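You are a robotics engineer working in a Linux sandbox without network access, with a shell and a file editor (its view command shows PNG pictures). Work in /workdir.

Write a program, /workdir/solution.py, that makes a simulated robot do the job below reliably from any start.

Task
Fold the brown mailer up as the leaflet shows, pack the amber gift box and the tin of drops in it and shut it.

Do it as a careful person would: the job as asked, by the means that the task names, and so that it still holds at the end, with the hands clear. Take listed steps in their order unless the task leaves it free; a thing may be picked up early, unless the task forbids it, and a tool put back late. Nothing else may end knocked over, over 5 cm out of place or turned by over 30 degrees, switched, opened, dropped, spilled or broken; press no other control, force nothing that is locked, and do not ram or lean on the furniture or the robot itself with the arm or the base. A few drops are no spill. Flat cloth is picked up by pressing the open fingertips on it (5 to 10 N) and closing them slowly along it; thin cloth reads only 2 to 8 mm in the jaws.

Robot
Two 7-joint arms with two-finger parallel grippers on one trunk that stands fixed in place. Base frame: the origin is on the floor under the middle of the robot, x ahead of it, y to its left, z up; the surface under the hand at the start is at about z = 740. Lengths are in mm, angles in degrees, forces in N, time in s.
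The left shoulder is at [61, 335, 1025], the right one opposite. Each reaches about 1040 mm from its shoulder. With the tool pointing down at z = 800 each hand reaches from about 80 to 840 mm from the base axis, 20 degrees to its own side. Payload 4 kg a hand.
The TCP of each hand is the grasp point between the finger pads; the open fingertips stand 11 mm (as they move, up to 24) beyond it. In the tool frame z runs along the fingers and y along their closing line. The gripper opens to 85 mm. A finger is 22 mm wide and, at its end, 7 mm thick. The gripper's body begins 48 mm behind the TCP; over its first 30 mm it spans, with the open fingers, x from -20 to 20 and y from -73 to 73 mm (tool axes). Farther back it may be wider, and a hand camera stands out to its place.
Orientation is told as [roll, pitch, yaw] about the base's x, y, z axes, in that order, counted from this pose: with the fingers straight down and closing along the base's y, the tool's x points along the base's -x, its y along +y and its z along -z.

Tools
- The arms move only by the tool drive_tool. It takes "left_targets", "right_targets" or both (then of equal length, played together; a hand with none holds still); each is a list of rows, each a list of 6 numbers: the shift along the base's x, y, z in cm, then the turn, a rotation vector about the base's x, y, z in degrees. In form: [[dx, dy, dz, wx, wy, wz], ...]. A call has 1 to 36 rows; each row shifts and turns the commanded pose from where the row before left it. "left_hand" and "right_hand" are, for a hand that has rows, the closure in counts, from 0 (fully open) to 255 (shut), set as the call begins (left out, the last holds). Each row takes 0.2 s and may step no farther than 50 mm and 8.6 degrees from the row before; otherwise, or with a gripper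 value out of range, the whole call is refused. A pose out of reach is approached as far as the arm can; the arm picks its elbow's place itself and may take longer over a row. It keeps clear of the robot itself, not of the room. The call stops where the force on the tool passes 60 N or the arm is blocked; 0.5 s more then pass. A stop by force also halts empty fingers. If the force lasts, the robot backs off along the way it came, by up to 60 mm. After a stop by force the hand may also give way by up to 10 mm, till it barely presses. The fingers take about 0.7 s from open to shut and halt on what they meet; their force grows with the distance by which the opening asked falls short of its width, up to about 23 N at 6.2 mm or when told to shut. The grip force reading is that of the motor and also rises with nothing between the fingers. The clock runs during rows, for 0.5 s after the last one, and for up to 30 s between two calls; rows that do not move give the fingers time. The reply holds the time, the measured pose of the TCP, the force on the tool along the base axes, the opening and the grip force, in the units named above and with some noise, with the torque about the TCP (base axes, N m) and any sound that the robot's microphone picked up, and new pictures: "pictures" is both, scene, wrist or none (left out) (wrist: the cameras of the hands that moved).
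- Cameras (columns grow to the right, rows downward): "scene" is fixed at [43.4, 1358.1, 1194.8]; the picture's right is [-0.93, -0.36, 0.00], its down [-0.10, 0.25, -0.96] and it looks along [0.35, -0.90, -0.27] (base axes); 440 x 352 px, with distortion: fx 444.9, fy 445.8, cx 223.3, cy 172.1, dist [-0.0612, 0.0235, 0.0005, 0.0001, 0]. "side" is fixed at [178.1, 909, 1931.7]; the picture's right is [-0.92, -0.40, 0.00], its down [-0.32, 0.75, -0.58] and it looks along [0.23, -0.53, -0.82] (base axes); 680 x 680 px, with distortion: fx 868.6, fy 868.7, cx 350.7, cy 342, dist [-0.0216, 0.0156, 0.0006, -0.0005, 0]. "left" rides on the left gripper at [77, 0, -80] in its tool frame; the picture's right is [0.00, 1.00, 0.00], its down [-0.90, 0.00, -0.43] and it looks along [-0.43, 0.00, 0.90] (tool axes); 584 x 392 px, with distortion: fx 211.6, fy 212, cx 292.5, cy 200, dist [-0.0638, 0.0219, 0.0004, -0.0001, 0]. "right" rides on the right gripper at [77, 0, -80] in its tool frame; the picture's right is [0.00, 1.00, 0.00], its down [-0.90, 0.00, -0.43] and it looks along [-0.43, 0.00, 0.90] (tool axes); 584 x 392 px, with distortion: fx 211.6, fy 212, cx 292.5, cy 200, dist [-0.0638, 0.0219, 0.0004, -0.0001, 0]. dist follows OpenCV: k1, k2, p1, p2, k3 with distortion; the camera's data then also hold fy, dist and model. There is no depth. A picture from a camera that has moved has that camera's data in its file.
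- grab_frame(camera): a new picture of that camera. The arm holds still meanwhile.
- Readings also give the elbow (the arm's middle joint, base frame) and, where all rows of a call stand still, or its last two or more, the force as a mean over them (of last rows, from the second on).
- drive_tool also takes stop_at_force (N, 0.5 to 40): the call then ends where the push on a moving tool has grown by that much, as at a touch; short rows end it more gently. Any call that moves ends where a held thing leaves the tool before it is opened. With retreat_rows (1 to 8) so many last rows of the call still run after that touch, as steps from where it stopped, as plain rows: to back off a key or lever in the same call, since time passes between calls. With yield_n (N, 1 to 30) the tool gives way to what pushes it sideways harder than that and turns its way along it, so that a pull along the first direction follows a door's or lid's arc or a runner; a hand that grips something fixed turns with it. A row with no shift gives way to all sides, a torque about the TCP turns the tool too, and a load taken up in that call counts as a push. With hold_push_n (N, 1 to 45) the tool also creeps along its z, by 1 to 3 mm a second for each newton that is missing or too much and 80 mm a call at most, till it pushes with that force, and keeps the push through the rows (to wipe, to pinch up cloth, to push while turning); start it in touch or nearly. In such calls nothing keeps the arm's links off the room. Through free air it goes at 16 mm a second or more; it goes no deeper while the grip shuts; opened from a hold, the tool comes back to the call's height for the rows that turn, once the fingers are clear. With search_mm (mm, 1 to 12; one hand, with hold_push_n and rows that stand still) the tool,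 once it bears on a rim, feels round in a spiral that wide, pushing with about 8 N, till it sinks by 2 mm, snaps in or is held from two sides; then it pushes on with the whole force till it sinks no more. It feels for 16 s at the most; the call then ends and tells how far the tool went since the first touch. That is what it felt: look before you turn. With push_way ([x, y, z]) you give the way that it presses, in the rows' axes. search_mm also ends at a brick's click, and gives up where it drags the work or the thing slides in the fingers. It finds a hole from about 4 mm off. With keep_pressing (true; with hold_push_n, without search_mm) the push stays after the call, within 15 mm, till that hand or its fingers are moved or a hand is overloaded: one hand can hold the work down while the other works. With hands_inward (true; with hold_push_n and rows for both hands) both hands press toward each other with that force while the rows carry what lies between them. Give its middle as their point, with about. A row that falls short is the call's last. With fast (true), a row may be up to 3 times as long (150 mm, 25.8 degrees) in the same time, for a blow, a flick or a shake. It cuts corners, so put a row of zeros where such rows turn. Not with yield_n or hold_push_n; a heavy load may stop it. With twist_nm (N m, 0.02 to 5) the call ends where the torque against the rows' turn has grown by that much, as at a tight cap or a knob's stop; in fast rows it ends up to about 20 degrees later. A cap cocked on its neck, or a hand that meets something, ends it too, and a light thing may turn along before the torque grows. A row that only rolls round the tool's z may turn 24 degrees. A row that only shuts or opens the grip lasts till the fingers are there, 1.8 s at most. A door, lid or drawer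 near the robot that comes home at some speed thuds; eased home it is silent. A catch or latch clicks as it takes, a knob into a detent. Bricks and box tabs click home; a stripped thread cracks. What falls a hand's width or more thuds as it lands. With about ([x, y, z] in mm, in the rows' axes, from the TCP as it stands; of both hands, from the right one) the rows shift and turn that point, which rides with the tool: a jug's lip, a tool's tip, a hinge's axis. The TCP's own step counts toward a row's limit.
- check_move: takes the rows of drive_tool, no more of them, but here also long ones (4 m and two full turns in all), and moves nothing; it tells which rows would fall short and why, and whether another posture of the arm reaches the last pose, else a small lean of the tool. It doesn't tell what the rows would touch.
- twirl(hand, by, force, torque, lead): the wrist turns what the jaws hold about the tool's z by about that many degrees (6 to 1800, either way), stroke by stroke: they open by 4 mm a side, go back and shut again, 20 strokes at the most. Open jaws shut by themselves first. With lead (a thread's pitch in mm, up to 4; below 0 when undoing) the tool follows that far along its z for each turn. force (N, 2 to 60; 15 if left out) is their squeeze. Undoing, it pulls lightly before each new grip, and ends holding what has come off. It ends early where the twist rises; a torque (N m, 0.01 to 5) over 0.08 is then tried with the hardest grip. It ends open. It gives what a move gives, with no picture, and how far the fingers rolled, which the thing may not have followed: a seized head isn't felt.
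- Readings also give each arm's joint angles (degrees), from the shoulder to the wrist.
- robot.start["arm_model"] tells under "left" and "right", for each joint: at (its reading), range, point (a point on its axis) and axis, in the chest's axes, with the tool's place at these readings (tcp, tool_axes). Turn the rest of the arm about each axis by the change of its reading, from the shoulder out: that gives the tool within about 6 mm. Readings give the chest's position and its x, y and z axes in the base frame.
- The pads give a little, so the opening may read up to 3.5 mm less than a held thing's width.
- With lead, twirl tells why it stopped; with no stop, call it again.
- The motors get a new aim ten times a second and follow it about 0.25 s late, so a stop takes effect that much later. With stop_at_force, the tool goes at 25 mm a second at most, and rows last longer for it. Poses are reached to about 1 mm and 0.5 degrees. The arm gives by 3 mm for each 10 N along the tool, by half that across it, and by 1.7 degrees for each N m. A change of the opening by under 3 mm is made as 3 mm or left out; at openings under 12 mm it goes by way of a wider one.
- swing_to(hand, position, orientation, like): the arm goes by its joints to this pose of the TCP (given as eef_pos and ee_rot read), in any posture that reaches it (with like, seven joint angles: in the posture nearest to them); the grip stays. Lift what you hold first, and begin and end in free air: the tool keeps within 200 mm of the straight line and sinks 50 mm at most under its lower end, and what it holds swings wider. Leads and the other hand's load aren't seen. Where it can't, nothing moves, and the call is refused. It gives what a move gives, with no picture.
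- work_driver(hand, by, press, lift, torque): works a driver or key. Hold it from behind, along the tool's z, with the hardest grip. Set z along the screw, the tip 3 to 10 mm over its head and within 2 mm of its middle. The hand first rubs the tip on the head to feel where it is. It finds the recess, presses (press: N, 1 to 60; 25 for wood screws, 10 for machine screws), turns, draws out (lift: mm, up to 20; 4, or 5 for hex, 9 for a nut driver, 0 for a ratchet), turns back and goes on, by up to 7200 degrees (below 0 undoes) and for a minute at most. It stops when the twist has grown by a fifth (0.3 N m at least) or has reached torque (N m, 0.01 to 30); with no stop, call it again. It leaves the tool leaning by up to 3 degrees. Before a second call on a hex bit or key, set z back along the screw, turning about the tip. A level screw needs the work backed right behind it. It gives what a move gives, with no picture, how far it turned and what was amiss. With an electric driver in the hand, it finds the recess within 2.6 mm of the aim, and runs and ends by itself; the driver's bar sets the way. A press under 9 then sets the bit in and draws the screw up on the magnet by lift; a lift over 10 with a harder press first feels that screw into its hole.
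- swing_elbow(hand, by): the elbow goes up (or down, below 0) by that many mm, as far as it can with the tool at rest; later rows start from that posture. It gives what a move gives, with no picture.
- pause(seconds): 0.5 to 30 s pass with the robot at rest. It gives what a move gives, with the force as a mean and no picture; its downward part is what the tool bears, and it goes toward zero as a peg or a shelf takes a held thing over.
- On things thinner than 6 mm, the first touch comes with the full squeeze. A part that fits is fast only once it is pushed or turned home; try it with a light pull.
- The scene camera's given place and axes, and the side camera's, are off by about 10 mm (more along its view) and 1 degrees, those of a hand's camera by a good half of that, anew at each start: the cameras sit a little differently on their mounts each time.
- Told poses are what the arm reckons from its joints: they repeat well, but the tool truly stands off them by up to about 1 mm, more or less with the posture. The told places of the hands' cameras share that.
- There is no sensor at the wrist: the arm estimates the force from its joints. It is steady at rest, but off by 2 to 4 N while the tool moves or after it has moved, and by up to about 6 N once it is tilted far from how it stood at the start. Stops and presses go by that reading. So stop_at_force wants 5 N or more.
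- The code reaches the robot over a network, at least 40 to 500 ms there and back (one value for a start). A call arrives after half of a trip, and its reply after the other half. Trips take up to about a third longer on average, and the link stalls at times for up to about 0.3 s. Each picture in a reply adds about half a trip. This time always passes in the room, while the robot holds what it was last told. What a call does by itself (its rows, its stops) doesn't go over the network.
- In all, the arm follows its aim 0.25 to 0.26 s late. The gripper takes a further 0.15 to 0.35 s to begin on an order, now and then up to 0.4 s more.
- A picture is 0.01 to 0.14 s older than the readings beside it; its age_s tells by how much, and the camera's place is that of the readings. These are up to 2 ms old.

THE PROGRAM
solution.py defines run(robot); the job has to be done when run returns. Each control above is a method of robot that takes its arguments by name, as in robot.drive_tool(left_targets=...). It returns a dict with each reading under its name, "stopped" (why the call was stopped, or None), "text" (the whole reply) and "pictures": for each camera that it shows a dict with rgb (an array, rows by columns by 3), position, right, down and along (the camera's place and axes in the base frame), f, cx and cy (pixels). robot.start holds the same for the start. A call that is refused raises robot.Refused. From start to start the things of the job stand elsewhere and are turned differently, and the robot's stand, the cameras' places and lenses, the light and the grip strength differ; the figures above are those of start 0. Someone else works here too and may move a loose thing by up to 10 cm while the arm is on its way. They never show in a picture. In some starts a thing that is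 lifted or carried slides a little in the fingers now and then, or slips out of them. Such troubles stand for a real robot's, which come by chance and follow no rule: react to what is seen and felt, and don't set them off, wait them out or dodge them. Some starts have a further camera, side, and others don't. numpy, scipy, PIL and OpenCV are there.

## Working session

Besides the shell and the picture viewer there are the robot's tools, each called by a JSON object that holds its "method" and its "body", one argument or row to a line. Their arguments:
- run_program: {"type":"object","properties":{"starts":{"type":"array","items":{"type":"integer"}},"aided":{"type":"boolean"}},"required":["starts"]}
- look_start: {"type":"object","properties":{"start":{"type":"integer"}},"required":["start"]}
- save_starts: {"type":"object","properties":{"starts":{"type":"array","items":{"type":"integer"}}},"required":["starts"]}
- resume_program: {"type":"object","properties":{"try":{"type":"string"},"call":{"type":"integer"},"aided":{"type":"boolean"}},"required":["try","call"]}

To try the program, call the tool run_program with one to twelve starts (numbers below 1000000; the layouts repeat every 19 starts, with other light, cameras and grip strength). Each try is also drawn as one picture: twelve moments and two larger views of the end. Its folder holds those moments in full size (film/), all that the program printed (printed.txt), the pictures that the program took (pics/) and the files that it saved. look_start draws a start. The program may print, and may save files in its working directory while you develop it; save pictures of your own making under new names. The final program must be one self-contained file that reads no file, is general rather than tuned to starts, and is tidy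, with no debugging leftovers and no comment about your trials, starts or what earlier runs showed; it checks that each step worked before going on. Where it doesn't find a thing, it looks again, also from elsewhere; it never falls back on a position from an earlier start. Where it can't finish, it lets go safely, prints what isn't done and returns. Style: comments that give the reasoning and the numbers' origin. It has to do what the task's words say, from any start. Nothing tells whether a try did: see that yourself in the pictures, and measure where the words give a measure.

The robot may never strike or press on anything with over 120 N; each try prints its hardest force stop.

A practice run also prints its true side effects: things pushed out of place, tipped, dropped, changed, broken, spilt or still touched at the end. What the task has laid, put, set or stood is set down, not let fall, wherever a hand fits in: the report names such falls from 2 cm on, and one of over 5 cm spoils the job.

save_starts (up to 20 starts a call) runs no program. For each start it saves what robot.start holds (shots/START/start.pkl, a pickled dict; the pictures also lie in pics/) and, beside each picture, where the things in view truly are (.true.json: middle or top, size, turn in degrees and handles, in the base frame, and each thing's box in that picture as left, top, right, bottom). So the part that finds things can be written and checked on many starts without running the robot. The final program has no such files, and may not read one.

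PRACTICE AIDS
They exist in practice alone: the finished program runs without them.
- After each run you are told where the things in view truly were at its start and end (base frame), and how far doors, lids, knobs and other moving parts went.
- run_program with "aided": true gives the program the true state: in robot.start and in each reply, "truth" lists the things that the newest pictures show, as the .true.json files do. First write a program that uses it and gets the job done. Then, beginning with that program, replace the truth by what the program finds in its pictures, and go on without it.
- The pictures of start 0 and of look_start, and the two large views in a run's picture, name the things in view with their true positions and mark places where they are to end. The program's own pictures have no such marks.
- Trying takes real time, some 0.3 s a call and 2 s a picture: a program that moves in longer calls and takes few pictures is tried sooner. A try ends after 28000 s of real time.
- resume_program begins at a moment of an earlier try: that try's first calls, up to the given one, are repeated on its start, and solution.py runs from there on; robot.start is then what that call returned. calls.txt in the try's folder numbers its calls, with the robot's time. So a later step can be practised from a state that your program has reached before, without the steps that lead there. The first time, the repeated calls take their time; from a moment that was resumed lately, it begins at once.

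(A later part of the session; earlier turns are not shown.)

```bash
cd /workdir; sed -n 900,1200p fin/prog.py
```

```text
            arms.rise(h, 90)

        for _ in range(5):
            found = None
            try:
                if item in self.packed:
                    arms.move({h: [raised(arms.aim[h], max(0, TABLE + 130 - arms.aim[h][2])), held_at(30, -20, 130)]},
                              {h: OPEN}, pictures='wrist')
                    self.take_views(arms.reply['pictures'])
                    found = self.inside(item)
                    if found is not None:
                        a, v, turn = found
                        half = (27, 27) if item.is_round else np.abs(rot(0, 0, turn)[:2, :2]) @ (25, 37.5)
                        if abs(a) + half[0] < 92 and v - half[1] > -48:
                            return self.look()
                        slide(a, v)
                        continue
                    self.look()
                # From here on it may be inside, even if it slips on the way.
                self.packed.add(item)
                carry_in()
            except Failed as trouble:
                print('packing the %s: %s' % (item.name, trouble))
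                self.let_go()
                self.look()
        raise Failed('packing the %s did not work' % item.name)

    # ---- bringing the mailer square

    def route(self, x):
        """Places of the mailer on its way to x in the lane, square to the robot. While it turns, it is
        kept off the leaflet's stand and, as far as that allows, within 35 mm of the table's edge."""
        m, route = self.mailer, []
        change = vec(x - m.x, self.lane - m.y, wrap(-m.turn))
        # About 20 mm a row; a degree moves the pressing fingers by 3.7 mm.
        for part in span(0, 1, 20 / max(20, np.linalg.norm(change[:2]), 3.7 * abs(change[2]))):
            place = m.moved(*vec(m.x, m.y, m.turn) + part * change)
            xs = place.rims()[0][:, 0]
            place.x += min(max(0, self.room.near - 35 - xs.min()), self.room.far - 15 - xs.max())
            route.append(place)
        return route

    def drag(self, x):
        """Slide the mailer by two shut hands pressed on flat panels, by up to 65 degrees at a time."""
        m, arms, room = self.mailer, self.arms, self.room
        route = [m] + [place for place in self.route(x) if abs(place.turn - m.turn) < 65]
        spots = [(-212, 0), (212, 0)]
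        if m.fold['back'] < 3:
            spots += [(-135, -95), (135, -95), (-125, 205), (125, 205), (0, 290), (0, -95)]
        tracks = [np.array([place.at(RIGHT, u, v, 0) for place in route]) for u, v in spots]

        def merit(left, right):
            """The hands should stay well apart, over the table, within reach and off the windbreak."""
            both = np.vstack([left, right])
            reach = np.linalg.norm(np.vstack([left - SHOULDER[LEFT], right - SHOULDER[RIGHT]])[:, :2], axis=1)
            excess = (reach.max() - 690, 270 - reach.min(), room.near + 30 - both[:, 0].min(), room.right + 200 - both[:, 1].min())
            return (left - right)[:, 1].min() - 4 * np.maximum(excess, 0).sum()

        tracks = dict(zip(NAME, max(((p, q) for p in tracks for q in tracks), key=lambda pair: merit(*pair))))

        def over(h, point, z):
            return leaning(point + (0, 0, z + SHUT_TIP[2]), -h * 50, 0)

        arms.move({h: [over(h, tracks[h][0], 130), over(h, tracks[h][0], 50)] for h in NAME}, {LEFT: SHUT, RIGHT: SHUT}, fast=True)
        arms.move({h: [over(h, tracks[h][0], 12)] for h in NAME})
        # 5 mm below the card's face gives about 8 N. The card lags the fingers by about 10 mm.
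        arms.move({h: [over(h, tracks[h][0], -2)] for h in NAME}, step=8)
        ends = {h: track[-1] + 10 * unit(track[-1] - track[-2]) for h, track in tracks.items()}
        arms.move({h: [over(h, point, -2) for point in (*tracks[h][1:], ends[h])] for h in NAME})
        arms.move({h: [over(h, ends[h], 40)] for h in NAME})
        self.mailer = route[-1]

    def square_up(self, x, slack=16):
        """Have the mailer square in the lane, within slack of x, and the items out of the way."""
        def done():
            m, goal = self.mailer, self.route(x)[-1]
            return np.hypot(m.x - goal.x, m.y - goal.y) < slack and abs(m.turn) < slack / 4

        self.make_room([self.mailer] + self.route(x))
        self.until('bringing the mailer square', done, lambda: self.drag(x), tries=8)

    def lay_square(self):
        # Flat, the blank reaches 326 mm behind its middle, and a vertical hand about 700 mm out.
        self.square_up(min(425, self.room.far - 350))

    def stand_ready(self, slack=16):
        # With the lid up, the hands need 240 mm behind the middle, and room in front of it.
        self.square_up(min(510, self.room.far - 240), slack)

    # ---- back and front walls

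    def lid_gap(self):
        """How high the lid stands over the table where a finger, 14 mm high, is to go under it."""
        return 215 * sin(min(90, self.mailer.fold['back'])) + 148 * sin(self.mailer.fold['lid'])

    def lift_lid(self):
        """No finger gets under flat card. But one pushed sideways against the wing's edge takes it up
        by friction, and the bent creases then leave the lid standing off the table."""
        arms = self.arms

        def at_edge(fold, bite, z=-6):
            r = 180 - 0.95 * bite
            return self.pose(LEFT, 132 - 0.32 * bite, HALF_WIDTH + r * cos(fold), r * sin(fold) + z, spin=19, tip=(11, 0, 24))

        # The stroke as (fold, bite). The arm yields to a bite by about 1 mm a newton, and rises by a
        # third of that, hence the low aim. Flat card meets only the very tip and may slip off early,
        # but even then the lid's crease is kinked and the next stroke takes the edge higher up.
        stroke = (4, 12), (10, 14), (15, 16), (20, 18), (26, 19), (32, 17), (26, 12), (20, 5), (16, 0)
        self.hold_down(RIGHT, -10, 0, 12, 30, meanwhile={LEFT: [at_edge(0, -7, 60)]})
        for extra in (0, 0, 2, -2, 4, 0, -4):
            if self.lid_gap() > 23:
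                return
            arms.move({LEFT: [at_edge(0, -7, 30)]}, {LEFT: SHUT})
            arms.move({LEFT: [at_edge(0, -7, -2.5)]}, step=15)
            arms.move({LEFT: [at_edge(0, 12 + extra)]})
            arms.move({LEFT: [at_edge(fold, bite + extra) for fold, bite in stroke]
                       + [at_edge(14, -10), self.pose(LEFT, 190, 230, 90, spin=19), self.pose(LEFT, 200, 120, 170, spin=19)]})
            self.glance(LEFT, 'back')
        if self.lid_gap() <= 23:
            raise Failed('the lid did not come off the table')

    def fold_back_wall(self):
        """Raise the lid with the back wall, then crease the wall to about 150. After that it stays
        wherever it is left between 72 and 92."""
        arms = self.arms

        def under_lid(fold, a=66, r=215):
            # The hand leans far outward, so that it passes under the lid from the side; at first the
            # card lies on the flank of its fingers, 30 mm over their lowest corner.
            off = HALF_BOARD + 11 * sin(fold) + (30 if fold < 90 else -5.4) * cos(fold)
            return self.pose(LEFT, a, HALF_WIDTH + r * cos(fold) + off * sin(fold),
                             max(4, HALF_BOARD + r * sin(fold) - off * cos(fold)), 50 - 0.6 * max(0, fold - 90))

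        def on_wall(fold, r):
            return self.behind_wall(LEFT, 40, 1, fold, r, 10, 12)

        self.lay_square()
        self.lift_lid()
        self.travel(LEFT, 240, 220, 130, SHUT)
        arms.swing(LEFT, self.pose(LEFT, 200, 260, 110, 50, spin=20), 60)
        arms.move({LEFT: [self.pose(LEFT, 125, 285, 50, 50), under_lid(0, 110)]})
        arms.move({LEFT: [under_lid(0)]}, step=15)
        arms.move({LEFT: [under_lid(f) for f in (*span(0, 80), *span(80, 20, 13))]})
        # The crease is broken now, so the right hand can hold from the side flap, out of the lid's way.
        arms.rise(RIGHT, 50)
        self.hold_down(RIGHT, 205, 0, 14, 35, high=45)
        arms.move({LEFT: [under_lid(f) for f in span(20, 143)]})
        # Pushed further, the lid's own crease would give: push on the wall itself, and give its
        # crease time to set.
        arms.move({LEFT: [on_wall(138, 190), on_wall(133, 100)] + [on_wall(f, 55) for f in (130, 140, 150, 160)]})
        arms.wait(7)
        arms.move({LEFT: [on_wall(145, 55), on_wall(130, 55), on_wall(133, 100), on_wall(138, 190), under_lid(135)]
                   + [under_lid(f) for f in span(135, 76, 12)] + [under_lid(74, 190), self.pose(LEFT, 260, 60, 150, 15, spin=20)]})
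        arms.rise(RIGHT, 60)
        self.mailer.fold.update({'back': 94, 'lid': 15, ('back ear', LEFT): -22, ('back ear', RIGHT): -22})

    def fold_front_wall(self):
        """Turning the raised lid back by its wing rocks the mailer, and lifts the front wall's edge for
        the left fingers. They crease it to about 145, which leaves it near 85."""
        self.stand_ready()
        arms, m = self.arms, self.mailer
        upright = min(92, m.fold['back'])

        def rocked(wall, away=0):
            """The back crease gives down to 70 and the lid's to 8; from there the mailer rocks, on the
            tips of the back ears. Low on the wing and far over, the hand stays within reach."""
            pose = self.on_wing(RIGHT, max(70, wall), 8, away=away, r=50, out=56)
            return turned(pose, m.at(RIGHT, 0, HALF_WIDTH + 10, 0), m.way(RIGHT, min(0, wall - 70), 0, 0))

        def on_wall(fold, away=0):
            """The fingers' flank under the wall's edge, then their tip on its face. The mailer gives way by 6 mm."""
            out, back = np.interp(fold, [32, 80], [1, 20]), np.interp(fold, [32, 80], [-33, -15])
            r, overlap = (54, 0) if fold > 100 else (68.6, np.interp(fold, [32, 60, 100], [22, 19, 14]))
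            pose = self.behind_wall(LEFT, np.interp(fold, [32, 70], [15, 42]), -1, fold, r, out, back, overlap=overlap)
            return shifted(pose, m.way(LEFT, 0, 6 - away, 0))

        self.holder = RIGHT
        arms.move({RIGHT: [self.pose(RIGHT, 230, 0, 230, 10, spin=40)], LEFT: [self.pose(LEFT, 120, -90, 170, 0, -10, 10)]},
                  {LEFT: SHUT, RIGHT: 60}, fast=True)
        arms.swing(RIGHT, rocked(upright, 90), 13)
        arms.swing(LEFT, raised(on_wall(32, 34), 90), 40)
        arms.move({RIGHT: [rocked(upright)]})
        self.pinch(RIGHT, 'wing')
        arms.move({RIGHT: [rocked(wall) for wall in span(upright, 51, 5)]})
        arms.move({LEFT: [on_wall(32, 34), on_wall(32)]})
        arms.move({RIGHT: [rocked(wall) for wall in span(51, 61, 4)]})
        arms.move({RIGHT: [rocked(61)] * 3 + [rocked(61, 80)]}, {RIGHT: 26})
        arms.move({RIGHT: [self.pose(RIGHT, 200, 0, 190, 25, spin=45)]}, {RIGHT: SHUT}, fast=True)
        arms.swing(RIGHT, self.pose(RIGHT, 110, 0, 160, 25), 33)
        self.hold_down(RIGHT, -8, 24, 25, 35)
        arms.move({LEFT: [on_wall(f) for f in span(32, 156)]})
        arms.wait(6)
        arms.move({LEFT: [on_wall(f) for f in span(156, 72, 14)] + [raised(on_wall(72, 15), 70)]})
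        arms.rise(RIGHT, 80)
        m.fold.update({'front': 84, 'back': 75, 'lid': 11, ('front ear', LEFT): -5, ('front ear', RIGHT): -5})

    # ---- ears and side walls

    def fold_ears(self, h):
        """Sweep each ear that still stands out round to 170; it springs back to nearly 90."""
        arms, outward = self.arms, self.mailer.way(h, 60, 0, 0)
        self.travel(-h, 110, -10, 170, SHUT)
        arms.swing(-h, self.pose(-h, 100, -10, 130, 15), 25)
        self.hold_down(-h, 35, -5, 15, 30)
        for side, ear, wall, swivel in ((1, 'back ear', 76, 0), (-1, 'front ear', 82, 20)):
            if self.mailer.fold[ear, h] >= 65:
                continue
            # The walls rest a little open while their ears are pushed.
            up_wall, out_of_wall = vec(0, side * cos(wall), sin(wall)), vec(0, side * sin(wall), -cos(wall))

            def on_ear(fold):
                along = cos(fold) * vec(1, 0, 0) - sin(fold) * out_of_wall
                normal = sin(fold) * vec(1, 0, 0) + cos(fold) * out_of_wall
                point = (vec(EAR_CREASE, side * HALF_WIDTH, HALF_BOARD) + np.interp(fold, [90, 150], [24, 17]) * up_wall
                         + 46 * along + HALF_BOARD * normal)
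                if side < 0:
                    lean = np.interp(fold, [0, 90, 170], [15, 28, 15]), np.interp(fold, [0, 120], [0, 3]), 15
                else:   # far outward, to pass under the lid's wing
                    lean = np.interp(fold, [60, 150], [52, 40]), np.interp(fold, [0, 130], [12, -10])
                return self.pose(h, *point, *lean, normal=normal)

            start = shifted(on_ear(0), self.mailer.way(h, 0, side * 40, 0))
            self.travel(h, 250, 0, 160, SHUT)
            arms.swing(h, self.pose(h, 250, 0, 160, *((15, 0, 15) if side < 0 else (45, 10))), swivel)
            arms.move({h: [shifted(raised(start, 50), outward), start]})
            arms.move({h: [on_ear(f) for f in (*span(-20, 172, 18), *span(172, 60, 28))] + [shifted(raised(on_ear(60), 50), outward)]})
            self.mailer.fold[ear, h] = 87
        arms.rise(-h, 80)

    def straighten_lid(self, h):
        """Stand the back wall square, and bend the kink out of the lid's crease: leaning forward by 5
        degrees, the wings are in the side walls' way. Half of a bend the other way stays."""
        arms, fold = self.arms, self.mailer.fold
        back, lid = fold['back'], fold['lid']
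        over = -abs(lid) - 6
        self.travel(h, 270, 0, 210, 50)
        arms.swing(h, self.on_wing(h, back, lid, away=90), 20)
        arms.move({h: [self.on_wing(h, back, lid)]})
        self.pinch(h, 'wing')
        arms.move({h: [self.on_wing(h, 88, f) for f in (lid, *span(lid, over, 5))]})
        arms.wait(4)
        arms.move({h: [self.on_wing(h, 88, f) for f in span(over, 0, 5)]})
        arms.move({h: [self.on_wing(h, 88, 0)] * 3 + [self.on_wing(h, 88, 0, away=80)]}, {h: 22})
        self.travel(h, 260, 0, 200, SHUT)
        fold.update(back=88, lid=0)

    def raise_side(self, h):
        """Have the other hand pinch the front wall and keep hold of it, and crease the outer wall to 88."""
        arms, m, g = self.arms, self.mailer, -h
        across = m.way(RIGHT, 1, 0, 0)
        front = 86 if self.latched else 82
        unbent = m.fold['top', h] < 25

        def under_flap(fold):
            return self.at_flap(h, fold, 45 - 0.3 * fold, 180, -42)

        def on_front(rock=0, fold=front, z=37.5):
            pose = turned(self.pose(g, 72, -HALF_WIDTH, z, 6, 0, 90), m.at(g, 0, -HALF_WIDTH, HALF_BOARD), (90 - fold) * across)
            return turned(pose, m.at(g, 0, HALF_WIDTH, 0), -rock * across)

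        ready = shifted(under_flap(9.5), m.way(h, 35, 0, 0))
        self.holder = g
        self.travel(h, 270, -42, 190, SHUT)
        if unbent:
            arms.swing(h, raised(ready, 90), 0)
        self.travel(g, 110, -80, 170, 45)
        arms.swing(g, on_front(z=131), 30)
        arms.move({g: [on_front(z=80), on_front()]}, step=25)
        self.pinch(g, 'front wall')
        if unbent:
            # Rocked back by 18 degrees, the flap's front corner is 35 mm off the table.
            arms.move({g: [on_front(rock) for rock in (6, 12, 18)]})
            arms.move({h: [ready, under_flap(9.5)]})
            arms.move({g: [on_front(12), on_front(6), raised(on_front(), -8)]})
            arms.move({h: [under_flap(f) for f in span(10, 88)]})
            m.fold['outer', h] = 40
        # Front and back walls must stand square, or their ears are too high for the wall top to pass.
        arms.move({g: [raised(on_front(fold=f), -6) for f in span(front, 89)]})
        m.fold['front'] = 88
        if unbent:
            arms.move({h: [under_flap(f) for f in span(88, 36, 13)] + [self.pose(h, 280, -10, 170, 35, 0, 180)]})

    def at_flap(self, h, fold, out, spin, v):
        """The flank of the shut fingers on the free edge of the unbent flap, their tip 14 mm under it."""
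        return self.pose(h, HALF_LENGTH + SIDE_FLAP * cos(fold) + HALF_BOARD * sin(fold), v,
                         HALF_BOARD * (1 - cos(fold)) + SIDE_FLAP * sin(fold), out, 0, spin, tip=(0, h * 7 * cos(spin), 10))

    def inner_finger(self, h, a, z, width):
        """Jaws astride a side wall, with the tip of the inner pad at (a, z)."""
        return self.pose(h, a, -8, z, tip=(0, h * width / 2, tip_reach(width)))

    def roll_side(self, h):
        """Stand the flap up again from where it rests, near 40, and bend its inner wall over and down."""
        arms, outward = self.arms, self.mailer.way(h, 1, 0, 0)

        def behind_flap(fold):
            # With the camera to the front the hand clears the wing.
            return self.at_flap(h, fold, 15 * (88 - fold) / 52, 0, -8)

        arms.swing(h, raised(shifted(behind_flap(36), 25 * outward), 90), 30)
        arms.move({h: [shifted(behind_flap(36), 10 * outward)] + [behind_flap(f) for f in span(36, 88)]})
```

```bash
cd /workdir; sed -n 1200,1500p fin/prog.py
```

```text
        arms.move({h: [shifted(behind_flap(36), 10 * outward)] + [behind_flap(f) for f in span(36, 88)]})
        arms.move({h: [self.inner_finger(h, 118, 116, 46)]})
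        arms.set_jaws(h, 46)
        self.mailer.fold.update({('outer', h): 50, ('top', h): 58, ('inner', h): 44})    # if let go from here on
        # The inner finger goes round the wall top, 70 mm up. The outer one passes that 6 mm clear,
        # and only below it comes to stand against the outer wall (a = 110.5).
        for a, z in ((99, 112), (83, 103), (73, 85), (70, 64)):
            arms.move({h: [self.inner_finger(h, a, z, 46)]}, step=15)

    def catch_side(self, h):
        """A rolled flap that has sprung back is a hook that just fits in the open jaws. The outer finger
        stands its wall up; leaning outward then lifts the inner finger over the hook as the jaws narrow."""
        arms, rest = self.arms, min(75, self.mailer.fold['outer', h])

        def outer_finger(fold, width, out=0):
            return self.pose(h, HALF_LENGTH + 54 * cos(fold) + 3 * sin(fold), -8, HALF_BOARD + 54 * sin(fold), out,
                             tip=(0, -h * width / 2, tip_reach(width)))

        start = shifted(outer_finger(rest, OPEN), self.mailer.way(h, 14 * cos(rest) + 7, 0, -5))
        self.travel(h, 170, -8, 170, OPEN)
        arms.swing(h, raised(start, 100), 30)
        arms.move({h: [start] + [outer_finger(f, OPEN) for f in span(rest, 84)]}, step=15)
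        arms.move({h: [outer_finger(84, OPEN, 26)]})
        arms.move({h: [outer_finger(84, OPEN, 26)] + [outer_finger(84, 46, 26)] * 2}, {h: 46}, step=6)
        arms.move({h: [outer_finger(f, 46, out) for f, out in ((86, 18), (88, 9), (88, 0))]}, step=5)

    def latch_side(self, h):
        """With the jaws astride the rolled side, squeeze its inner wall upright and press its tabs home."""
        arms = self.arms
        arms.clicks = 0
        arms.move({h: [self.inner_finger(h, 65, z, 46) for z in (54, 42)]}, step=12)
        # The tabs scrape over the base, so the jaws must squeeze low down, right next to them.
        arms.move({h: [self.inner_finger(h, 76.5, 35, 34)] * 3}, {h: 34})
        arms.move({h: [self.inner_finger(h, 76.5, 10, 34)]}, step=10)
        if arms.opening(h) > 42:
            raise Failed('the jaws were forced open to %.0f mm' % arms.opening(h))
        arms.move({h: [self.inner_finger(h, 88.5, 10, 22)] * 4}, {h: 22})
        arms.move({h: [self.inner_finger(h, 98.5, 10, 12)] * 5}, {h: SHUT})
        if not 7 < arms.opening(h) < 12:
            raise Failed('the jaws read %.1f mm on the three layers' % arms.opening(h))
        arms.set_jaws(h, 36)
        arms.move({h: [self.pose(h, 105, -8, 90)]})
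        arms.set_jaws(h, SHUT)
        # About 20 N on the wall top drives the two tabs down into their slots.
        for _ in range(3):
            arms.move({h: [self.pose(h, 105, -8, z) for z in (72, 58, 58, 58)]}, step=7)
            arms.move({h: [self.pose(h, 105, -8, 90)]})
            if arms.clicks >= 2:
                return
        raise Failed('the tabs did not click')

    def fold_side(self, h):
        """Raise the outer wall, roll the inner wall over the ears, and click its tabs into their slots."""
        arms, g = self.arms, -h
        if self.mailer.fold['outer', h]:
            self.locate(self.views, [('outer', h), ('top', h), ('inner', h)])
        fold = self.mailer.fold
        self.raise_side(h)
        if fold['top', h] < 25:
            if not self.latched:
                self.straighten_lid(h)
            self.roll_side(h)
        else:
            self.catch_side(h)
        self.latch_side(h)
        arms.move({g: [raised(arms.aim[g], 6)] * 3}, {g: 25})
        arms.move({h: [raised(arms.aim[h], 60)], g: [raised(arms.aim[g], 100)]})
        self.latched.add(h)
        fold.update({(name, h): 90 for name in ('outer', 'top', 'inner', 'front ear', 'back ear')}, front=89, back=89)

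    # ---- the lid

    def hold_front(self, g, push=5):
        """Pinch the front wall near hand g's end, leaning outward to leave the other hand room, and
        push it down by that many mm (2.5 N each)."""
        pose = turned(self.pose(g, 60, -HALF_WIDTH, 49, 38, 0, 90), self.mailer.at(g, 0, -HALF_WIDTH, HALF_BOARD),
                      self.mailer.way(RIGHT, 3, 0, 0))
        self.holder = g
        self.travel(g, 200, -66, 230, 30)
        self.arms.swing(g, drawn_back(pose, 90), 22)
        self.arms.move({g: [drawn_back(pose, 40), pose]}, step=25)
        self.pinch(g, 'front wall')
        self.arms.move({g: [raised(pose, -push)]})

    def free_front(self, g, push=5):
        self.arms.move({g: [raised(self.arms.aim[g], push)] * 3}, {g: 25})
        self.arms.move({g: [drawn_back(self.arms.aim[g], 90)]})
        self.arms.sync(g)

    def place_tray(self):
        """Folding the tuck takes a level hand in front of the lid: it needs the tray 525 mm out."""
        x = min(520, self.room.far - 150)

        def slide():
            m = self.mailer
            self.hold_front(RIGHT, 0)
            pose = turned(self.arms.aim[RIGHT], m.at(RIGHT, 0, 0, 0), (0, 0, -m.turn))
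            self.arms.move({RIGHT: [shifted(pose, (x - m.x, self.lane - m.y, 0))]}, step=15)
            self.mailer = m.moved(x, self.lane, 0)
            self.free_front(RIGHT, 0)

        def done():
            return abs(self.mailer.x - x) < 18 and abs(self.mailer.y - self.lane) < 25 and abs(self.mailer.turn) < 5

        self.until('placing the tray', done, slide)

    def fold_wing(self, h):
        """Pinch the wing and crease it to about 145; held there, it stays within 5 degrees of square
        and so goes in past the side wall on its own."""
        arms, begin = self.arms, max(0, self.mailer.fold['wing', h])

        def on_wing(fold, away=0):
            return self.on_wing(h, 90, 0, fold, away)

        self.hold_front(-h)
        self.travel(h, 230, 0, 230, 50)
        arms.swing(h, on_wing(0, 90), 27)
        arms.move({h: [on_wing(f, 90) for f in span(0, begin)] + [on_wing(begin)]})
        self.pinch(h, 'wing')
        arms.move({h: [on_wing(f) for f in span(begin, 156)]})
        arms.wait(8)
        arms.move({h: [on_wing(f) for f in span(156, 90)]})
        arms.move({h: [on_wing(90)] * 2 + [on_wing(90, 70)]}, {h: 22})
        self.mailer.fold.update({('wing', h): 86, 'lid': 0})
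        self.free_front(-h)

    def crease_tuck(self):
        """Pinch the tuck from above and turn it to about 95, the lid leaning back to spare the wrist.
        It rests near 55, where a finger from above can push it on."""
        arms, m = self.arms, self.mailer
        across = m.way(RIGHT, 1, 0, 0)

        def on_tuck(fold, lid, r=32):
            pose = turned(self.pose(RIGHT, *on_lid(60, LID_WIDTH + r), spin=90), m.at(RIGHT, *on_lid(0, LID_WIDTH)), fold * across)
            return turned(pose, m.at(RIGHT, *on_lid(0, 0)), lid * across)

        self.travel(RIGHT, 170, 0, 300, 75)
        arms.swing(RIGHT, on_tuck(0, 2, 100), 45)
        arms.move({RIGHT: [on_tuck(0, 2)]})
        self.pinch(RIGHT, 'tuck flap')
        arms.move({RIGHT: [on_tuck(100 * part, 2 - 14 * part) for part in span(0, 1, 0.09)]})
        arms.wait(5)
        arms.move({RIGHT: [on_tuck(85, -8), on_tuck(70, -4), on_tuck(55, 0)]})
        arms.move({RIGHT: [on_tuck(55, 0)] * 2 + [on_tuck(55, 0, 85)]}, {RIGHT: 30})
        m.fold['tuck'] = 54

    def on_shutting_lid(self, closing, height=0):
        return raised(self.pose(LEFT, *on_lid(25, 62, -HALF_BOARD, closing), 20, 15, 150, normal=(0, 0, 1)), height)

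    def shut_lid(self):
        """Hold lid and tuck as a V between the right fingers and bring them down until the tuck is
        behind the front wall; the left hand then takes over. The tuck goes to 130 and no further:
        that is enough to clear the wall, and leaves it the spring that holds the lid shut."""
        arms, m = self.arms, self.mailer
        across = m.way(RIGHT, 1, 0, 0)

        def astride(fold, width, closing):
            """The front finger on the tuck, 42 mm from its crease, the other one behind the lid. The
            hand turns less than the lid, so that it ends over the front wall."""
            point = on_lid(15, LID_WIDTH + 42 * cos(fold) + HALF_BOARD * sin(fold), 42 * sin(fold) - HALF_BOARD * cos(fold))
            pose = shifted(self.pose(RIGHT, *point, spin=90, tip=(0, 0, tip_reach(width))),
                           m.way(RIGHT, 0, width / 2 + np.interp(fold, [80, 110], [5, 0]), 0))
            pose = turned(pose, m.at(RIGHT, *point), -0.36 * closing * across)
            return turned(pose, m.at(RIGHT, *on_lid(0, 0)), closing * across)

        # A lid that has sprung open again leans forward; a push on its tuck then can't tip the tray.
        begin = m.fold['lid'] if m.fold['lid'] > 15 else 0
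        if begin < 70:
            if not begin:
                self.hold_front(LEFT)
            if m.fold['tuck'] < 35 and not begin:
                self.crease_tuck()
            else:
                self.travel(RIGHT, 170, 0, 300, 60)
                arms.swing(RIGHT, raised(astride(45, 60, begin), 70), 45)
            arms.move({RIGHT: [raised(astride(45, 60, begin), 35)]}, {RIGHT: 60})
            arms.move({RIGHT: [astride(f, 60, begin + np.interp(f, [45, 85, 120], [0, 3, -2])) for f in span(30, 120, 15)]})
            arms.move({RIGHT: [astride(131, 36, begin)] * 3}, {RIGHT: 36})
            if not begin:
                self.free_front(LEFT)
            arms.move({LEFT: [self.pose(LEFT, 220, -20, 190, 25, 0, 60)]})
            arms.move({RIGHT: [raised(astride(131, 36, c), -3) for c in span(begin, 70, 6)]})
            arms.move({LEFT: [self.on_shutting_lid(70, 70), self.on_shutting_lid(70, 10)]}, {LEFT: SHUT})
            arms.move({LEFT: [self.on_shutting_lid(71)]})
            # The right fingers leave over the top of the front wall.
            held = arms.aim[RIGHT]
            arms.move({RIGHT: [shifted(drawn_back(held, away), m.way(RIGHT, 0, -forward, 0))
                               for away, forward in ((0, 0), (20, 0), (45, 12), (90, 20))]}, {RIGHT: 46}, step=10)
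        else:
            self.travel(LEFT, 120, 0, 200, SHUT)
            arms.swing(LEFT, self.on_shutting_lid(71, 70), 20)
        arms.move({LEFT: [self.on_shutting_lid(c) for c in span(71, 90, 3)] + [self.on_shutting_lid(90, -6)]})
        arms.move({RIGHT: [self.pose(RIGHT, 160, -70, 190, 12, -10, 60)]}, fast=True)
        # Held shut, the lid's own crease sets and pushes back less.
        arms.wait(10)
        arms.move({LEFT: [raised(arms.aim[LEFT], 60)]}, step=10)
        m.fold.update({'lid': 91, 'tuck': 89, 'back': 90, ('wing', LEFT): 89, ('wing', RIGHT): 89})

    def is_shut(self):
        """Seen from low behind, the lid's front edge stands out over the front wall if it is ajar."""
        if self.mailer.fold['lid'] < 70:
            return False
        self.arms.move({LEFT: [self.pose(LEFT, 110, -10, 130, 0, 10, 170)]}, {LEFT: OPEN}, fast=True)
        seen = self.glance(LEFT, 'lid')
        self.arms.rise(LEFT, 80)
        return seen and self.mailer.fold['lid'] > 86

    # ---- all of it

    def steps(self):
        """The job in the leaflet's order, as (what, action)."""
        def front_and_back():
            self.fold_until('folding the back wall', 'back', 70, self.fold_back_wall)
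            self.fold_until('folding the front wall', 'front', 70, self.fold_front_wall)

        def ears():
            for h in NAME:
                self.stand_ready(22)
                pair = [('back ear', h), ('front ear', h)]
                self.until('folding the %s ears' % NAME[h], lambda: min(self.mailer.fold[ear] for ear in pair) >= 65,
                           lambda: self.fold_ears(h), *pair)

        def sides():
            for h in NAME:
                self.make_room([self.mailer])
                self.until('folding the %s side' % NAME[h], lambda: h in self.latched, lambda: self.fold_side(h))
            self.place_tray()

        def wings():
            for h in NAME:
                self.fold_until('folding the %s wing' % NAME[h], ('wing', h), 72, lambda: self.fold_wing(h))

        return [('finding the blank', self.survey), ('laying it square', self.lay_square),
                ('front and back walls', front_and_back), ('ears', ears), ('side walls', sides),
                ('packing the gift box', lambda: self.pack(GIFT_BOX)), ('packing the tin', lambda: self.pack(TIN)),
                ('wings', wings),
                ('shutting the lid', lambda: self.until('shutting the lid', self.is_shut, self.shut_lid, 'lid', 'tuck'))]


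def run(robot):
    job = Job(robot)
    steps = job.steps()
    for number, (what, action) in enumerate(steps):
        try:
            action()
        except (Failed, robot.Refused) as trouble:
            job.let_go()
            print('Stopped: %s. Not done: %s.' % (trouble, '; '.join(name for name, _ in steps[number:])))
            return
    print('The mailer is folded, packed and shut.')
```

{"method": "resume_program", "body": {
  "try": "045_start98",
  "call": 214,
  "aided": true
}}

```text
start 98: the program ran to its end; ended at 954 s after 147 calls; force stops 0; side effects: none; picture: runs/046_start98/film.png
truly, at the start (base frame, mm): brown mailer middle [507.0, -19.0, 741.0], turned -144.0 degrees; amber gift box middle [519.0, 312.0, 751.0], turned 154.0 degrees; brown mailer inside top [509.0, -23.0, 743.0], turned -144.0 degrees; tin of drops middle [414.0, -323.0, 750.0], turned 139.0 degrees; brown mailer left front ear middle [559.0, 140.0, 741.0], turned to -0.0 degrees (shut 90.0, open 0.0); brown mailer front wall middle [448.0, 62.0, 741.0], turned to 0.0 degrees (shut 90.0, open 0.0); brown mailer left outer wall middle [623.0, 64.0, 741.0], turned to 0.0 degrees (shut 90.0, open 0.0); brown mailer left wall top middle [653.0, 86.0, 741.0], turned to 0.0 degrees (shut 90.0, open 0.0); brown mailer left inner wall middle [683.0, 107.0, 741.0], turned to 0.0 degrees (shut 90.0, open 0.0); brown mailer right back ear middle [456.0, -179.0, 741.0], turned to 0.0 degrees (shut 90.0, open 0.0); brown mailer right lid wing middle [525.0, -254.0, 741.0], turned to 0.0 degrees (shut 90.0, open 0.0); brown mailer back wall middle [566.0, -101.0, 741.0], turned to -0.0 degrees (shut 90.0, open 0.0); brown mailer lid middle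 [624.0, -181.0, 741.0], turned to 0.0 degrees (shut 90.0, open 0.0); brown mailer left back ear middle [675.0, -21.0, 741.0], turned to 0.0 degrees (shut 90.0, open 0.0); brown mailer right outer wall middle [392.0, -103.0, 741.0], turned to 0.0 degrees (shut 90.0, open 0.0); brown mailer right wall top middle [361.0, -125.0, 741.0], turned to 0.0 degrees (shut 90.0, open 0.0)
truly, at the end (base frame, mm): brown mailer middle [578.0, 42.0, 741.0], turned -90.0 degrees; amber gift box middle [554.0, 78.0, 754.0], turned 0.0 degrees; tin of drops middle [586.0, 5.0, 753.0], turned -127.0 degrees; brown mailer right lid wing middle [573.0, -55.0, 824.0], turned to 88.4 degrees (shut 90.0, open 0.0); brown mailer left lid wing middle [574.0, 140.0, 824.0], turned to 88.4 degrees (shut 90.0, open 0.0); brown mailer right wall top middle [577.0, -63.0, 809.0], turned to 93.4 degrees (shut 90.0, open 0.0); brown mailer left wall top middle [578.0, 147.0, 809.0], turned to 93.4 degrees (shut 90.0, open 0.0); brown mailer tuck flap middle [507.0, 42.0, 864.0], turned to 62.2 degrees (shut 90.0, open 0.0); brown mailer lid middle [588.0, 42.0, 845.0], turned to 56.2 degrees (shut 90.0, open 0.0); brown mailer right outer wall middle [577.0, -66.0, 776.0], turned to 89.6 degrees (shut 90.0, open 0.0); brown mailer left outer wall middle [578.0, 151.0, 776.0], turned to 89.6 degrees (shut 90.0, open 0.0); brown mailer right front ear middle [541.0, -63.0, 774.0], turned to 89.6 degrees (shut 90.0, open 0.0); brown mailer left front ear middle [542.0, 147.0, 774.0], turned to 89.6 degrees (shut 90.0, open 0.0); brown mailer right inner wall middle [577.0, -59.0, 776.0], turned to 86.0 degrees (shut 90.0, open 0.0); brown mailer left inner wall middle [578.0, 144.0, 776.0], turned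 to 86.0 degrees (shut 90.0, open 0.0); brown mailer right back ear middle [613.0, -63.0, 774.0], turned to 89.6 degrees (shut 90.0, open 0.0)
truly, parts that move: brown mailer left front ear turns from 90 (shut) to 0 (open) degrees: -0 at the start, -10.5 to 90 on the way, 89.6 at the end; brown mailer front wall turns from 90 (shut) to 0 (open) degrees: 0 at the start, 0 to 140 on the way, 90.9 at the end; brown mailer left outer wall turns from 90 (shut) to 0 (open) degrees: 0 at the start, 0 to 90.4 on the way, 89.6 at the end; brown mailer left wall top turns from 90 (shut) to 0 (open) degrees: 0 at the start, -0.1 to 99.5 on the way, 93.4 at the end; brown mailer left inner wall turns from 90 (shut) to 0 (open) degrees: 0 at the start, 0 to 109.3 on the way, 86 at the end; brown mailer right back ear turns from 90 (shut) to 0 (open) degrees: 0 at the start, -54.9 to 90 on the way, 89.6 at the end; brown mailer right lid wing turns from 90 (shut) to 0 (open) degrees: 0 at the start, -1.2 to 144.8 on the way, 88.4 at the end; brown mailer back wall turns from 90 (shut) to 0 (open) degrees: -0 at the start, -0 to 155.5 on the way, 91.1 at the end
shutting the lid: injected
Stopped: shutting the lid did not work.
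```

```bash
cd /workdir; cat runs/046_start98/log.txt | cut -c1-170 | head -190
```

```text
=== step 5 packing the gift box call 214
   SPOT amb False [501. 216. 334.] ([501.0, 475.0, 751.0], 153.0) cpu0.0
215 [549] seek:791 @510,45,-1 LFe=90 Lo=90 Lt=94 Li=86 RFe=90 RBe=90 Ro=90 Rt=94 Ri=86  w25.0/0.0
216 [553] seek:792/swing    w25.0/0.0
217 [553] grab_view:697/grab_    w-1.0/-1.0
   SPOT amb True [502. 476. 334.] ([501.0, 475.0, 751.0], 153.0) cpu0.4
218 [555] pick:802  F=89 B=89  w85.0/0.0
219 [560] pick:803/swing    w85.0/0.0
220 [561] pick:808    w85.0/0.0
   SPOT amb True [502. 474. 334.] ([501.0, 475.0, 751.0], 153.0) cpu0.1
221 [564] pick:808    w85.0/0.0
   SPOT amb True [500. 475. 334.] ([501.0, 475.0, 751.0], 153.0) cpu0.1
222 [566] pick:815    w85.0/0.0
223 [569] pick:817    w49.5/0.0
224 [576] carry_in:891  LBe=90  w49.5/0.0
225 [577] set_down:827    w49.5/0.0
226 [578] set_down:829    w49.5/0.0
227 [580] set_down:831    w58.9/0.0
228 [582] set_down:832    w58.9/0.0
229 [584] pack:906    w84.6/0.0
   INSIDE amb [ 35. -20. 181.] [ 33. -22.  -1.]
230 [586] slide:897    w0.0/0.0
231 [588] slide:898    w0.0/0.0
232 [590] slide:899 @529,44,-1   w0.0/0.0
233 [591] slide:900    w0.0/0.0
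234 [594] pack:906    w85.0/0.0
   INSIDE amb [ 34.   2. 179.] [ 33. -19.  -1.]
235 [595] pack:914    w85.0/0.0
   SEE True [ 0.5  0.5 -0.1] cpu0.1
=== step 6 packing the tin call 235
   SPOT tin True [ 400. -385.    0.] ([400.0, -385.0, 750.0], 139.0) cpu0.0
236 [597] pick:802    w85.0/81.5
237 [602] pick:803/swing    w85.0/85.0
238 [603] pick:808    w85.0/85.0
   SPOT tin True [ 400. -386.    0.] ([400.0, -385.0, 750.0], 139.0) cpu0.0
239 [605] pick:808    w85.0/85.0
   SPOT tin True [ 362. -456.    0.] ([362.0, -454.0, 750.0], 142.0) cpu0.0
240 [606] pick:808    w85.0/85.0
   SPOT tin True [ 357. -462.    0.] ([358.0, -461.0, 750.0], 143.0) cpu0.0
241 [608] pick:808    w85.0/85.0
   SPOT tin True [ 358. -462.    0.] ([358.0, -461.0, 750.0], 143.0) cpu0.0
242 [609] pick:815    w85.0/85.0
243 [612] pick:817    w85.0/54.2
244 [618] carry_in:891    w85.0/54.2
245 [620] set_down:827    w85.0/54.2
246 [621] set_down:829    w85.0/54.2
247 [623] set_down:831    w85.0/62.8
248 [624] set_down:832    w85.0/62.8
249 [626] pack:906    w85.0/84.6
   INSIDE tin [ 36. -24.   1.] [  35.  -24. -127.]
250 [627] slide:897    w85.0/17.9
251 [630] slide:898    w85.0/0.0
252 [632] slide:899 @534,44,-1 lid=-4  w85.0/0.0
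253 [633] slide:900    w85.0/0.0
254 [636] pack:906    w85.0/85.0
   INSIDE tin [35. 17.  1.] [  34.   14. -127.]
255 [638] pack:914/swing    w85.0/85.0
256 [640] pack:914    w85.0/85.0
   SEE True [ 0.2 -0.2 -0.1] cpu0.1
=== step 7 wings call 256
257 [642] hold_front:1278    w85.0/30.0
258 [645] hold_front:1279/swing    w85.0/30.0
259 [647] hold_front:1280    w85.0/30.0
260 [649] hold_front:1281    w85.0/3.1
261 [650] hold_front:1282   R11 w85.0/3.1
262 [652] fold_wing:1315   R11 w50.3/3.1
263 [655] fold_wing:1316/swing   R10 w50.3/3.1
264 [657] fold_wing:1317   R10 w50.3/3.1
265 [660] fold_wing:1318  lid=-1 R10 w3.1/3.1
266 [668] fold_wing:1319  Lw=141  w2.7/3.1
267 [669] fold_wing:1319 @530,45,1 lid=-11 tuck=-10 Lw=144 L12 R12 w7.4/3.1
268 [678] fold_wing:1320/pause   L10 R11 w7.4/3.1
269 [682] fold_wing:1321 @534,44,-1 lid=-2 Lw=90  w2.7/3.1
270 [685] fold_wing:1322  tuck=-1 Lw=86  w21.8/3.1
271 [686] free_front:1285    w21.8/25.0
272 [687] free_front:1286    w21.8/25.0
273 [690] fold_until:764    w21.8/25.0
274 [697] fold_until:764/swing    w21.8/25.0
275 [698] fold_until:764    w21.8/25.0
   SEE True [-0.2 -1.1 -0.1] ?Lw=85(86) cpu0.2
276 [700] hold_front:1278    w30.0/25.0
277 [703] hold_front:1279/swing    w30.0/25.0
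278 [705] hold_front:1280    w30.0/25.0
279 [707] hold_front:1281    w3.1/25.0
280 [708] hold_front:1282   L13 w3.1/25.0
281 [710] fold_wing:1315   L13 w3.1/49.9
282 [712] fold_wing:1316/swing   L13 w3.1/49.9
283 [714] fold_wing:1317   L12 w3.1/49.9
284 [717] fold_wing:1318   L12 w3.1/2.7
285 [725] fold_wing:1319  Rw=140 L12 w3.1/3.1
286 [727] fold_wing:1319 @530,43,-3 lid=-10 tuck=-9 Rw=145 L14 R10 w3.1/7.0
287 [736] fold_wing:1320/pause   L12 w3.1/7.4
288 [740] fold_wing:1321 @533,44,-1 lid=-2 Rw=90 L11 w3.1/2.7
289 [742] fold_wing:1322  tuck=-1 Rw=86 L11 w3.1/21.8
290 [744] free_front:1285    w25.0/21.8
291 [745] free_front:1286    w25.0/21.8
292 [746] fold_until:764/swing    w25.0/21.8
293 [748] fold_until:764    w25.0/21.8
294 [756] fold_until:764/swing    w25.0/21.8
295 [757] fold_until:764    w25.0/21.8
   SEE True [-0.3 -0.4  0.1] ?Rw=85(86) cpu0.2
=== step 8 shutting the lid call 295
296 [759] hold_front:1278    w30.0/21.8
297 [762] hold_front:1279/swing    w30.0/21.8
298 [765] hold_front:1280    w30.0/21.8
299 [767] hold_front:1281 @529,44,-1   w3.1/21.8
300 [768] hold_front:1282   L14 w3.1/21.8
301 [770] crease_tuck:1336   L14 w3.1/75.3
302 [776] crease_tuck:1337/swing   L14 w3.1/75.3
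303 [777] crease_tuck:1338   L13 w3.1/75.3
304 [780] crease_tuck:1339  lid=1 L14 w3.1/3.1
305 [783] crease_tuck:1340  lid=-7 tuck=98 L12 w3.1/2.7
306 [789] crease_tuck:1341/pause   L13 w3.1/2.7
307 [791] crease_tuck:1342  lid=2 tuck=54 L12 w3.1/3.1
308 [793] crease_tuck:1343   L12 w3.1/30.0
309 [796] shut_lid:1375   L13 w3.1/60.1
310 [798] shut_lid:1376  tuck=116 L12 w3.1/60.8
311 [799] shut_lid:1377  lid=5 tuck=130 L12 w3.1/36.3
312 [801] free_front:1285    w25.0/35.9
313 [803] free_front:1286    w25.0/35.9
314 [804] shut_lid:1380    w25.0/35.9
315 [808] shut_lid:1381 @534,42,-1 lid=72 tuck=125 Lw=89 Rw=89  w25.0/37.1
PRINT shutting the lid: injected
316 [810] let_go:647  lid=63 tuck=117  w25.0/63.6
317 [812] let_go:648 @524,43,-1 lid=38 tuck=78  w25.0/62.0
318 [814] let_go:647    w49.9/62.0
319 [816] let_go:648    w49.9/62.0
320 [818] run:1525    w49.9/62.0
321 [826] run:1525/swing    w49.9/62.0
322 [828] run:1525    w49.9/62.0
   SEE True [-2.4 -0.6  0.4] ?lid=41(38) ?tuck=77(78) cpu0.2
323 [830] shut_lid:1373    w49.9/59.3
324 [838] shut_lid:1374/swing    w49.9/59.3
325 [839] shut_lid:1375    w49.9/59.3
326 [841] shut_lid:1376 @545,43,0 lid=43 tuck=93  w49.9/59.3
327 [842] shut_lid:1377 @548,43,0 lid=49 tuck=96  w49.9/36.7
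328 [844] shut_lid:1380    w49.9/36.7
329 [846] shut_lid:1381  lid=76 tuck=86  w49.9/36.3
330 [850] shut_lid:1382    w0.0/36.3
331 [851] shut_lid:1383    w0.0/36.3
332 [855] shut_lid:1386  tuck=77  w0.0/46.4
333 [858] shut_lid:1391  lid=86 tuck=56 L15 w0.0/46.4
334 [860] shut_lid:1392   L15 w0.0/46.4
335 [871] shut_lid:1394/pause  tuck=50 L14 w0.0/46.4
336 [873] shut_lid:1395  lid=60 tuck=62  w0.0/46.4
337 [876] run:1525/swing    w0.0/46.4
338 [878] run:1525    w0.0/46.4
339 [884] run:1525/swing    w0.0/46.4
340 [885] run:1525    w0.0/46.4
   SEE True [-0.9 -0.8 -0.3] ?lid=62(60) ?tuck=62(62) cpu0.4
341 [888] shut_lid:1373    w0.0/60.5
342 [896] shut_lid:1374/swing    w0.0/60.5
343 [897] shut_lid:1375    w0.0/60.5
344 [899] shut_lid:1376 @571,42,0 lid=63 tuck=86  w0.0/60.5
345 [901] shut_lid:1377 @574,42,0 lid=68  w0.0/34.7
346 [903] shut_lid:1380    w0.0/37.1
347 [905] shut_lid:1381 @577,42,0 lid=77  w0.0/33.5
348 [909] shut_lid:1382  tuck=82  w0.0/36.7
349 [910] shut_lid:1383    w0.0/36.7
350 [914] shut_lid:1386  tuck=77  w0.0/45.6
351 [916] shut_lid:1391  lid=86 tuck=55 L18 w0.0/45.6
352 [919] shut_lid:1392  tuck=52 L17 w0.0/45.6
353 [930] shut_lid:1394/pause  tuck=49 L17 w0.0/45.6
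354 [932] shut_lid:1395  lid=61 tuck=62  w0.0/45.6
355 [936] run:1525/swing    w0.0/45.6
356 [938] run:1525    w0.0/45.6
357 [944] run:1525/swing    w0.0/45.6
358 [946] run:1525    w0.0/45.6
   SEE True [-1.6 -0.3 -0. ] ?lid=58(61) ?tuck=62(62) cpu0.4
359 [949] let_go:647    w0.0/71.0
360 [952] let_go:648  lid=56  w0.0/71.0
361 [954] let_go:648    w0.0/71.0
PRINT Stopped: shutting the lid did not work.
```

View /workdir/runs/046_start98/film.png

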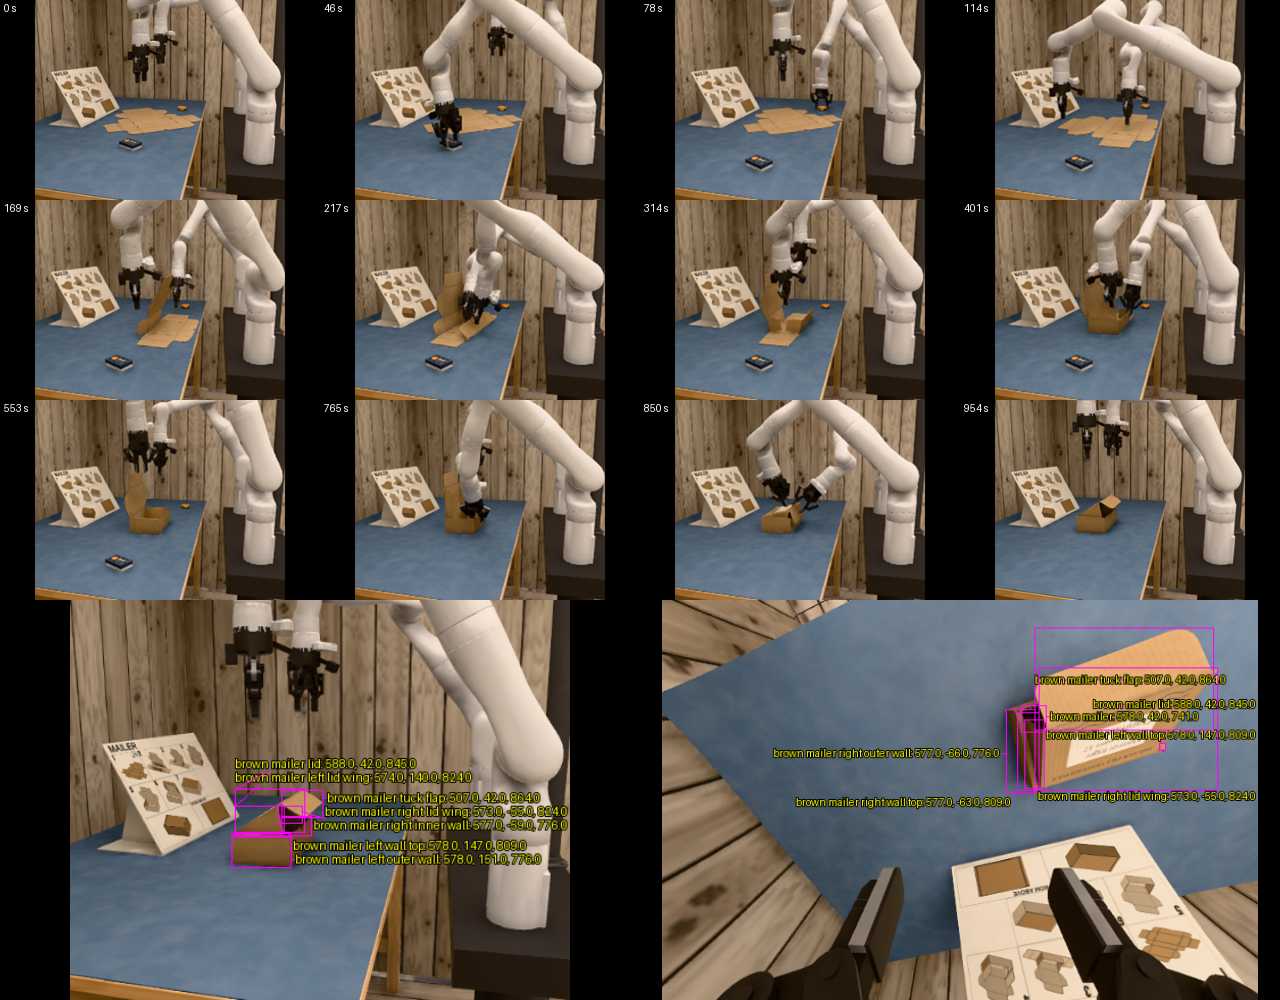

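```bash
cd /workdir; ls -la --time-style=full-iso runs/046_start98 | head -30; ls -lad --time-style=full-iso runs/04[456]*; uptime; nproc
```

```text
total 19836
drwxr-xr-x  4 agent agent    4096 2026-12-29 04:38:16.584853750 +0000 .
drwxr-xr-x 96 agent agent    4096 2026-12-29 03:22:48.852688265 +0000 ..
-rw-r--r--  1 agent agent    8047 1970-01-01 00:00:00.000000000 +0000 calls.txt
-rw-r--r--  1 agent agent       4 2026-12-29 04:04:32.182698387 +0000 d235.pkl
-rw-r--r--  1 agent agent       4 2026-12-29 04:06:59.557919533 +0000 d256.pkl
-rw-r--r--  1 agent agent      28 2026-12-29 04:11:49.329220821 +0000 d275.pkl
-rw-r--r--  1 agent agent      25 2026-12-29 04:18:05.290538422 +0000 d295.pkl
-rw-r--r--  1 agent agent      27 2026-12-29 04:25:16.977414012 +0000 d322.pkl
-rw-r--r--  1 agent agent      27 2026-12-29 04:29:52.722623926 +0000 d340.pkl
-rw-r--r--  1 agent agent      27 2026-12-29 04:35:57.082912029 +0000 d358.pkl
drwxr-xr-x  2 agent agent    4096 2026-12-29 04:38:16.556853749 +0000 film
-rw-r--r--  1 agent agent 1408886 1970-01-01 00:00:00.000000000 +0000 film.png
-rw-r--r--  1 agent agent   25312 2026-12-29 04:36:27.836899436 +0000 jl.txt
-rw-r--r--  1 agent agent    7657 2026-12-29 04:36:27.840849775 +0000 log.txt
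drwxr-xr-x  2 agent agent    4096 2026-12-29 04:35:56.608624577 +0000 pics
-rw-r--r--  1 agent agent      67 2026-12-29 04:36:27.840849775 +0000 printed.txt
-rw-r--r--  1 agent agent   83594 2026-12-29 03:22:48.862178687 +0000 solution.py
-rw-r--r--  1 agent agent    1218 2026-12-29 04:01:33.873056105 +0000 step5.pkl
-rw-r--r--  1 agent agent    1221 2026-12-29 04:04:32.183302057 +0000 step6.pkl
-rw-r--r--  1 agent agent    1224 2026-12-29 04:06:59.558435823 +0000 step7.pkl
-rw-r--r--  1 agent agent    1224 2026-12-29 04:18:05.291005402 +0000 step8.pkl
-rw-r--r--  1 agent agent 1378882 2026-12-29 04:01:33.825065718 +0000 v214.pkl
-rw-r--r--  1 agent agent  692258 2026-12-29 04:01:52.340077525 +0000 v217.pkl
-rw-r--r--  1 agent agent  692733 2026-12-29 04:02:20.288774939 +0000 v220.pkl
-rw-r--r--  1 agent agent  692784 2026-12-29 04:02:28.682576729 +0000 v221.pkl
-rw-r--r--  1 agent agent  693056 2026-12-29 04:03:44.174917539 +0000 v229.pkl
-rw-r--r--  1 agent agent  693056 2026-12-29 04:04:24.894852762 +0000 v234.pkl
-rw-r--r--  1 agent agent 1380215 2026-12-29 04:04:32.059367975 +0000 v235.pkl
-rw-r--r--  1 agent agent  692958 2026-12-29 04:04:53.433789461 +0000 v238.pkl
drwxr-xr-x 4 agent agent 4096 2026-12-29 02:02:41.256512551 +0000 runs/044_start86
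drwxr-xr-x 4 agent agent 4096 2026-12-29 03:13:41.484668259 +0000 runs/045_start101
drwxr-xr-x 4 agent agent 4096 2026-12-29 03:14:27.876669955 +0000 runs/045_start103
drwxr-xr-x 4 agent agent 4096 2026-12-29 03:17:14.428676042 +0000 runs/045_start105
drwxr-xr-x 4 agent agent 4096 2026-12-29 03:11:47.132664079 +0000 runs/045_start106
drwxr-xr-x 4 agent agent 4096 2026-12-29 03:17:04.788675690 +0000 runs/045_start109
drwxr-xr-x 4 agent agent 4096 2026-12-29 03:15:40.856672622 +0000 runs/045_start97
drwxr-xr-x 4 agent agent 4096 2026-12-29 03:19:39.516681345 +0000 runs/045_start98
drwxr-xr-x 4 agent agent 4096 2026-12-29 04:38:16.584853750 +0000 runs/046_start98
 04:39:38 up 22:33,  0 users,  load average: 0.00, 0.00, 0.00
2
```

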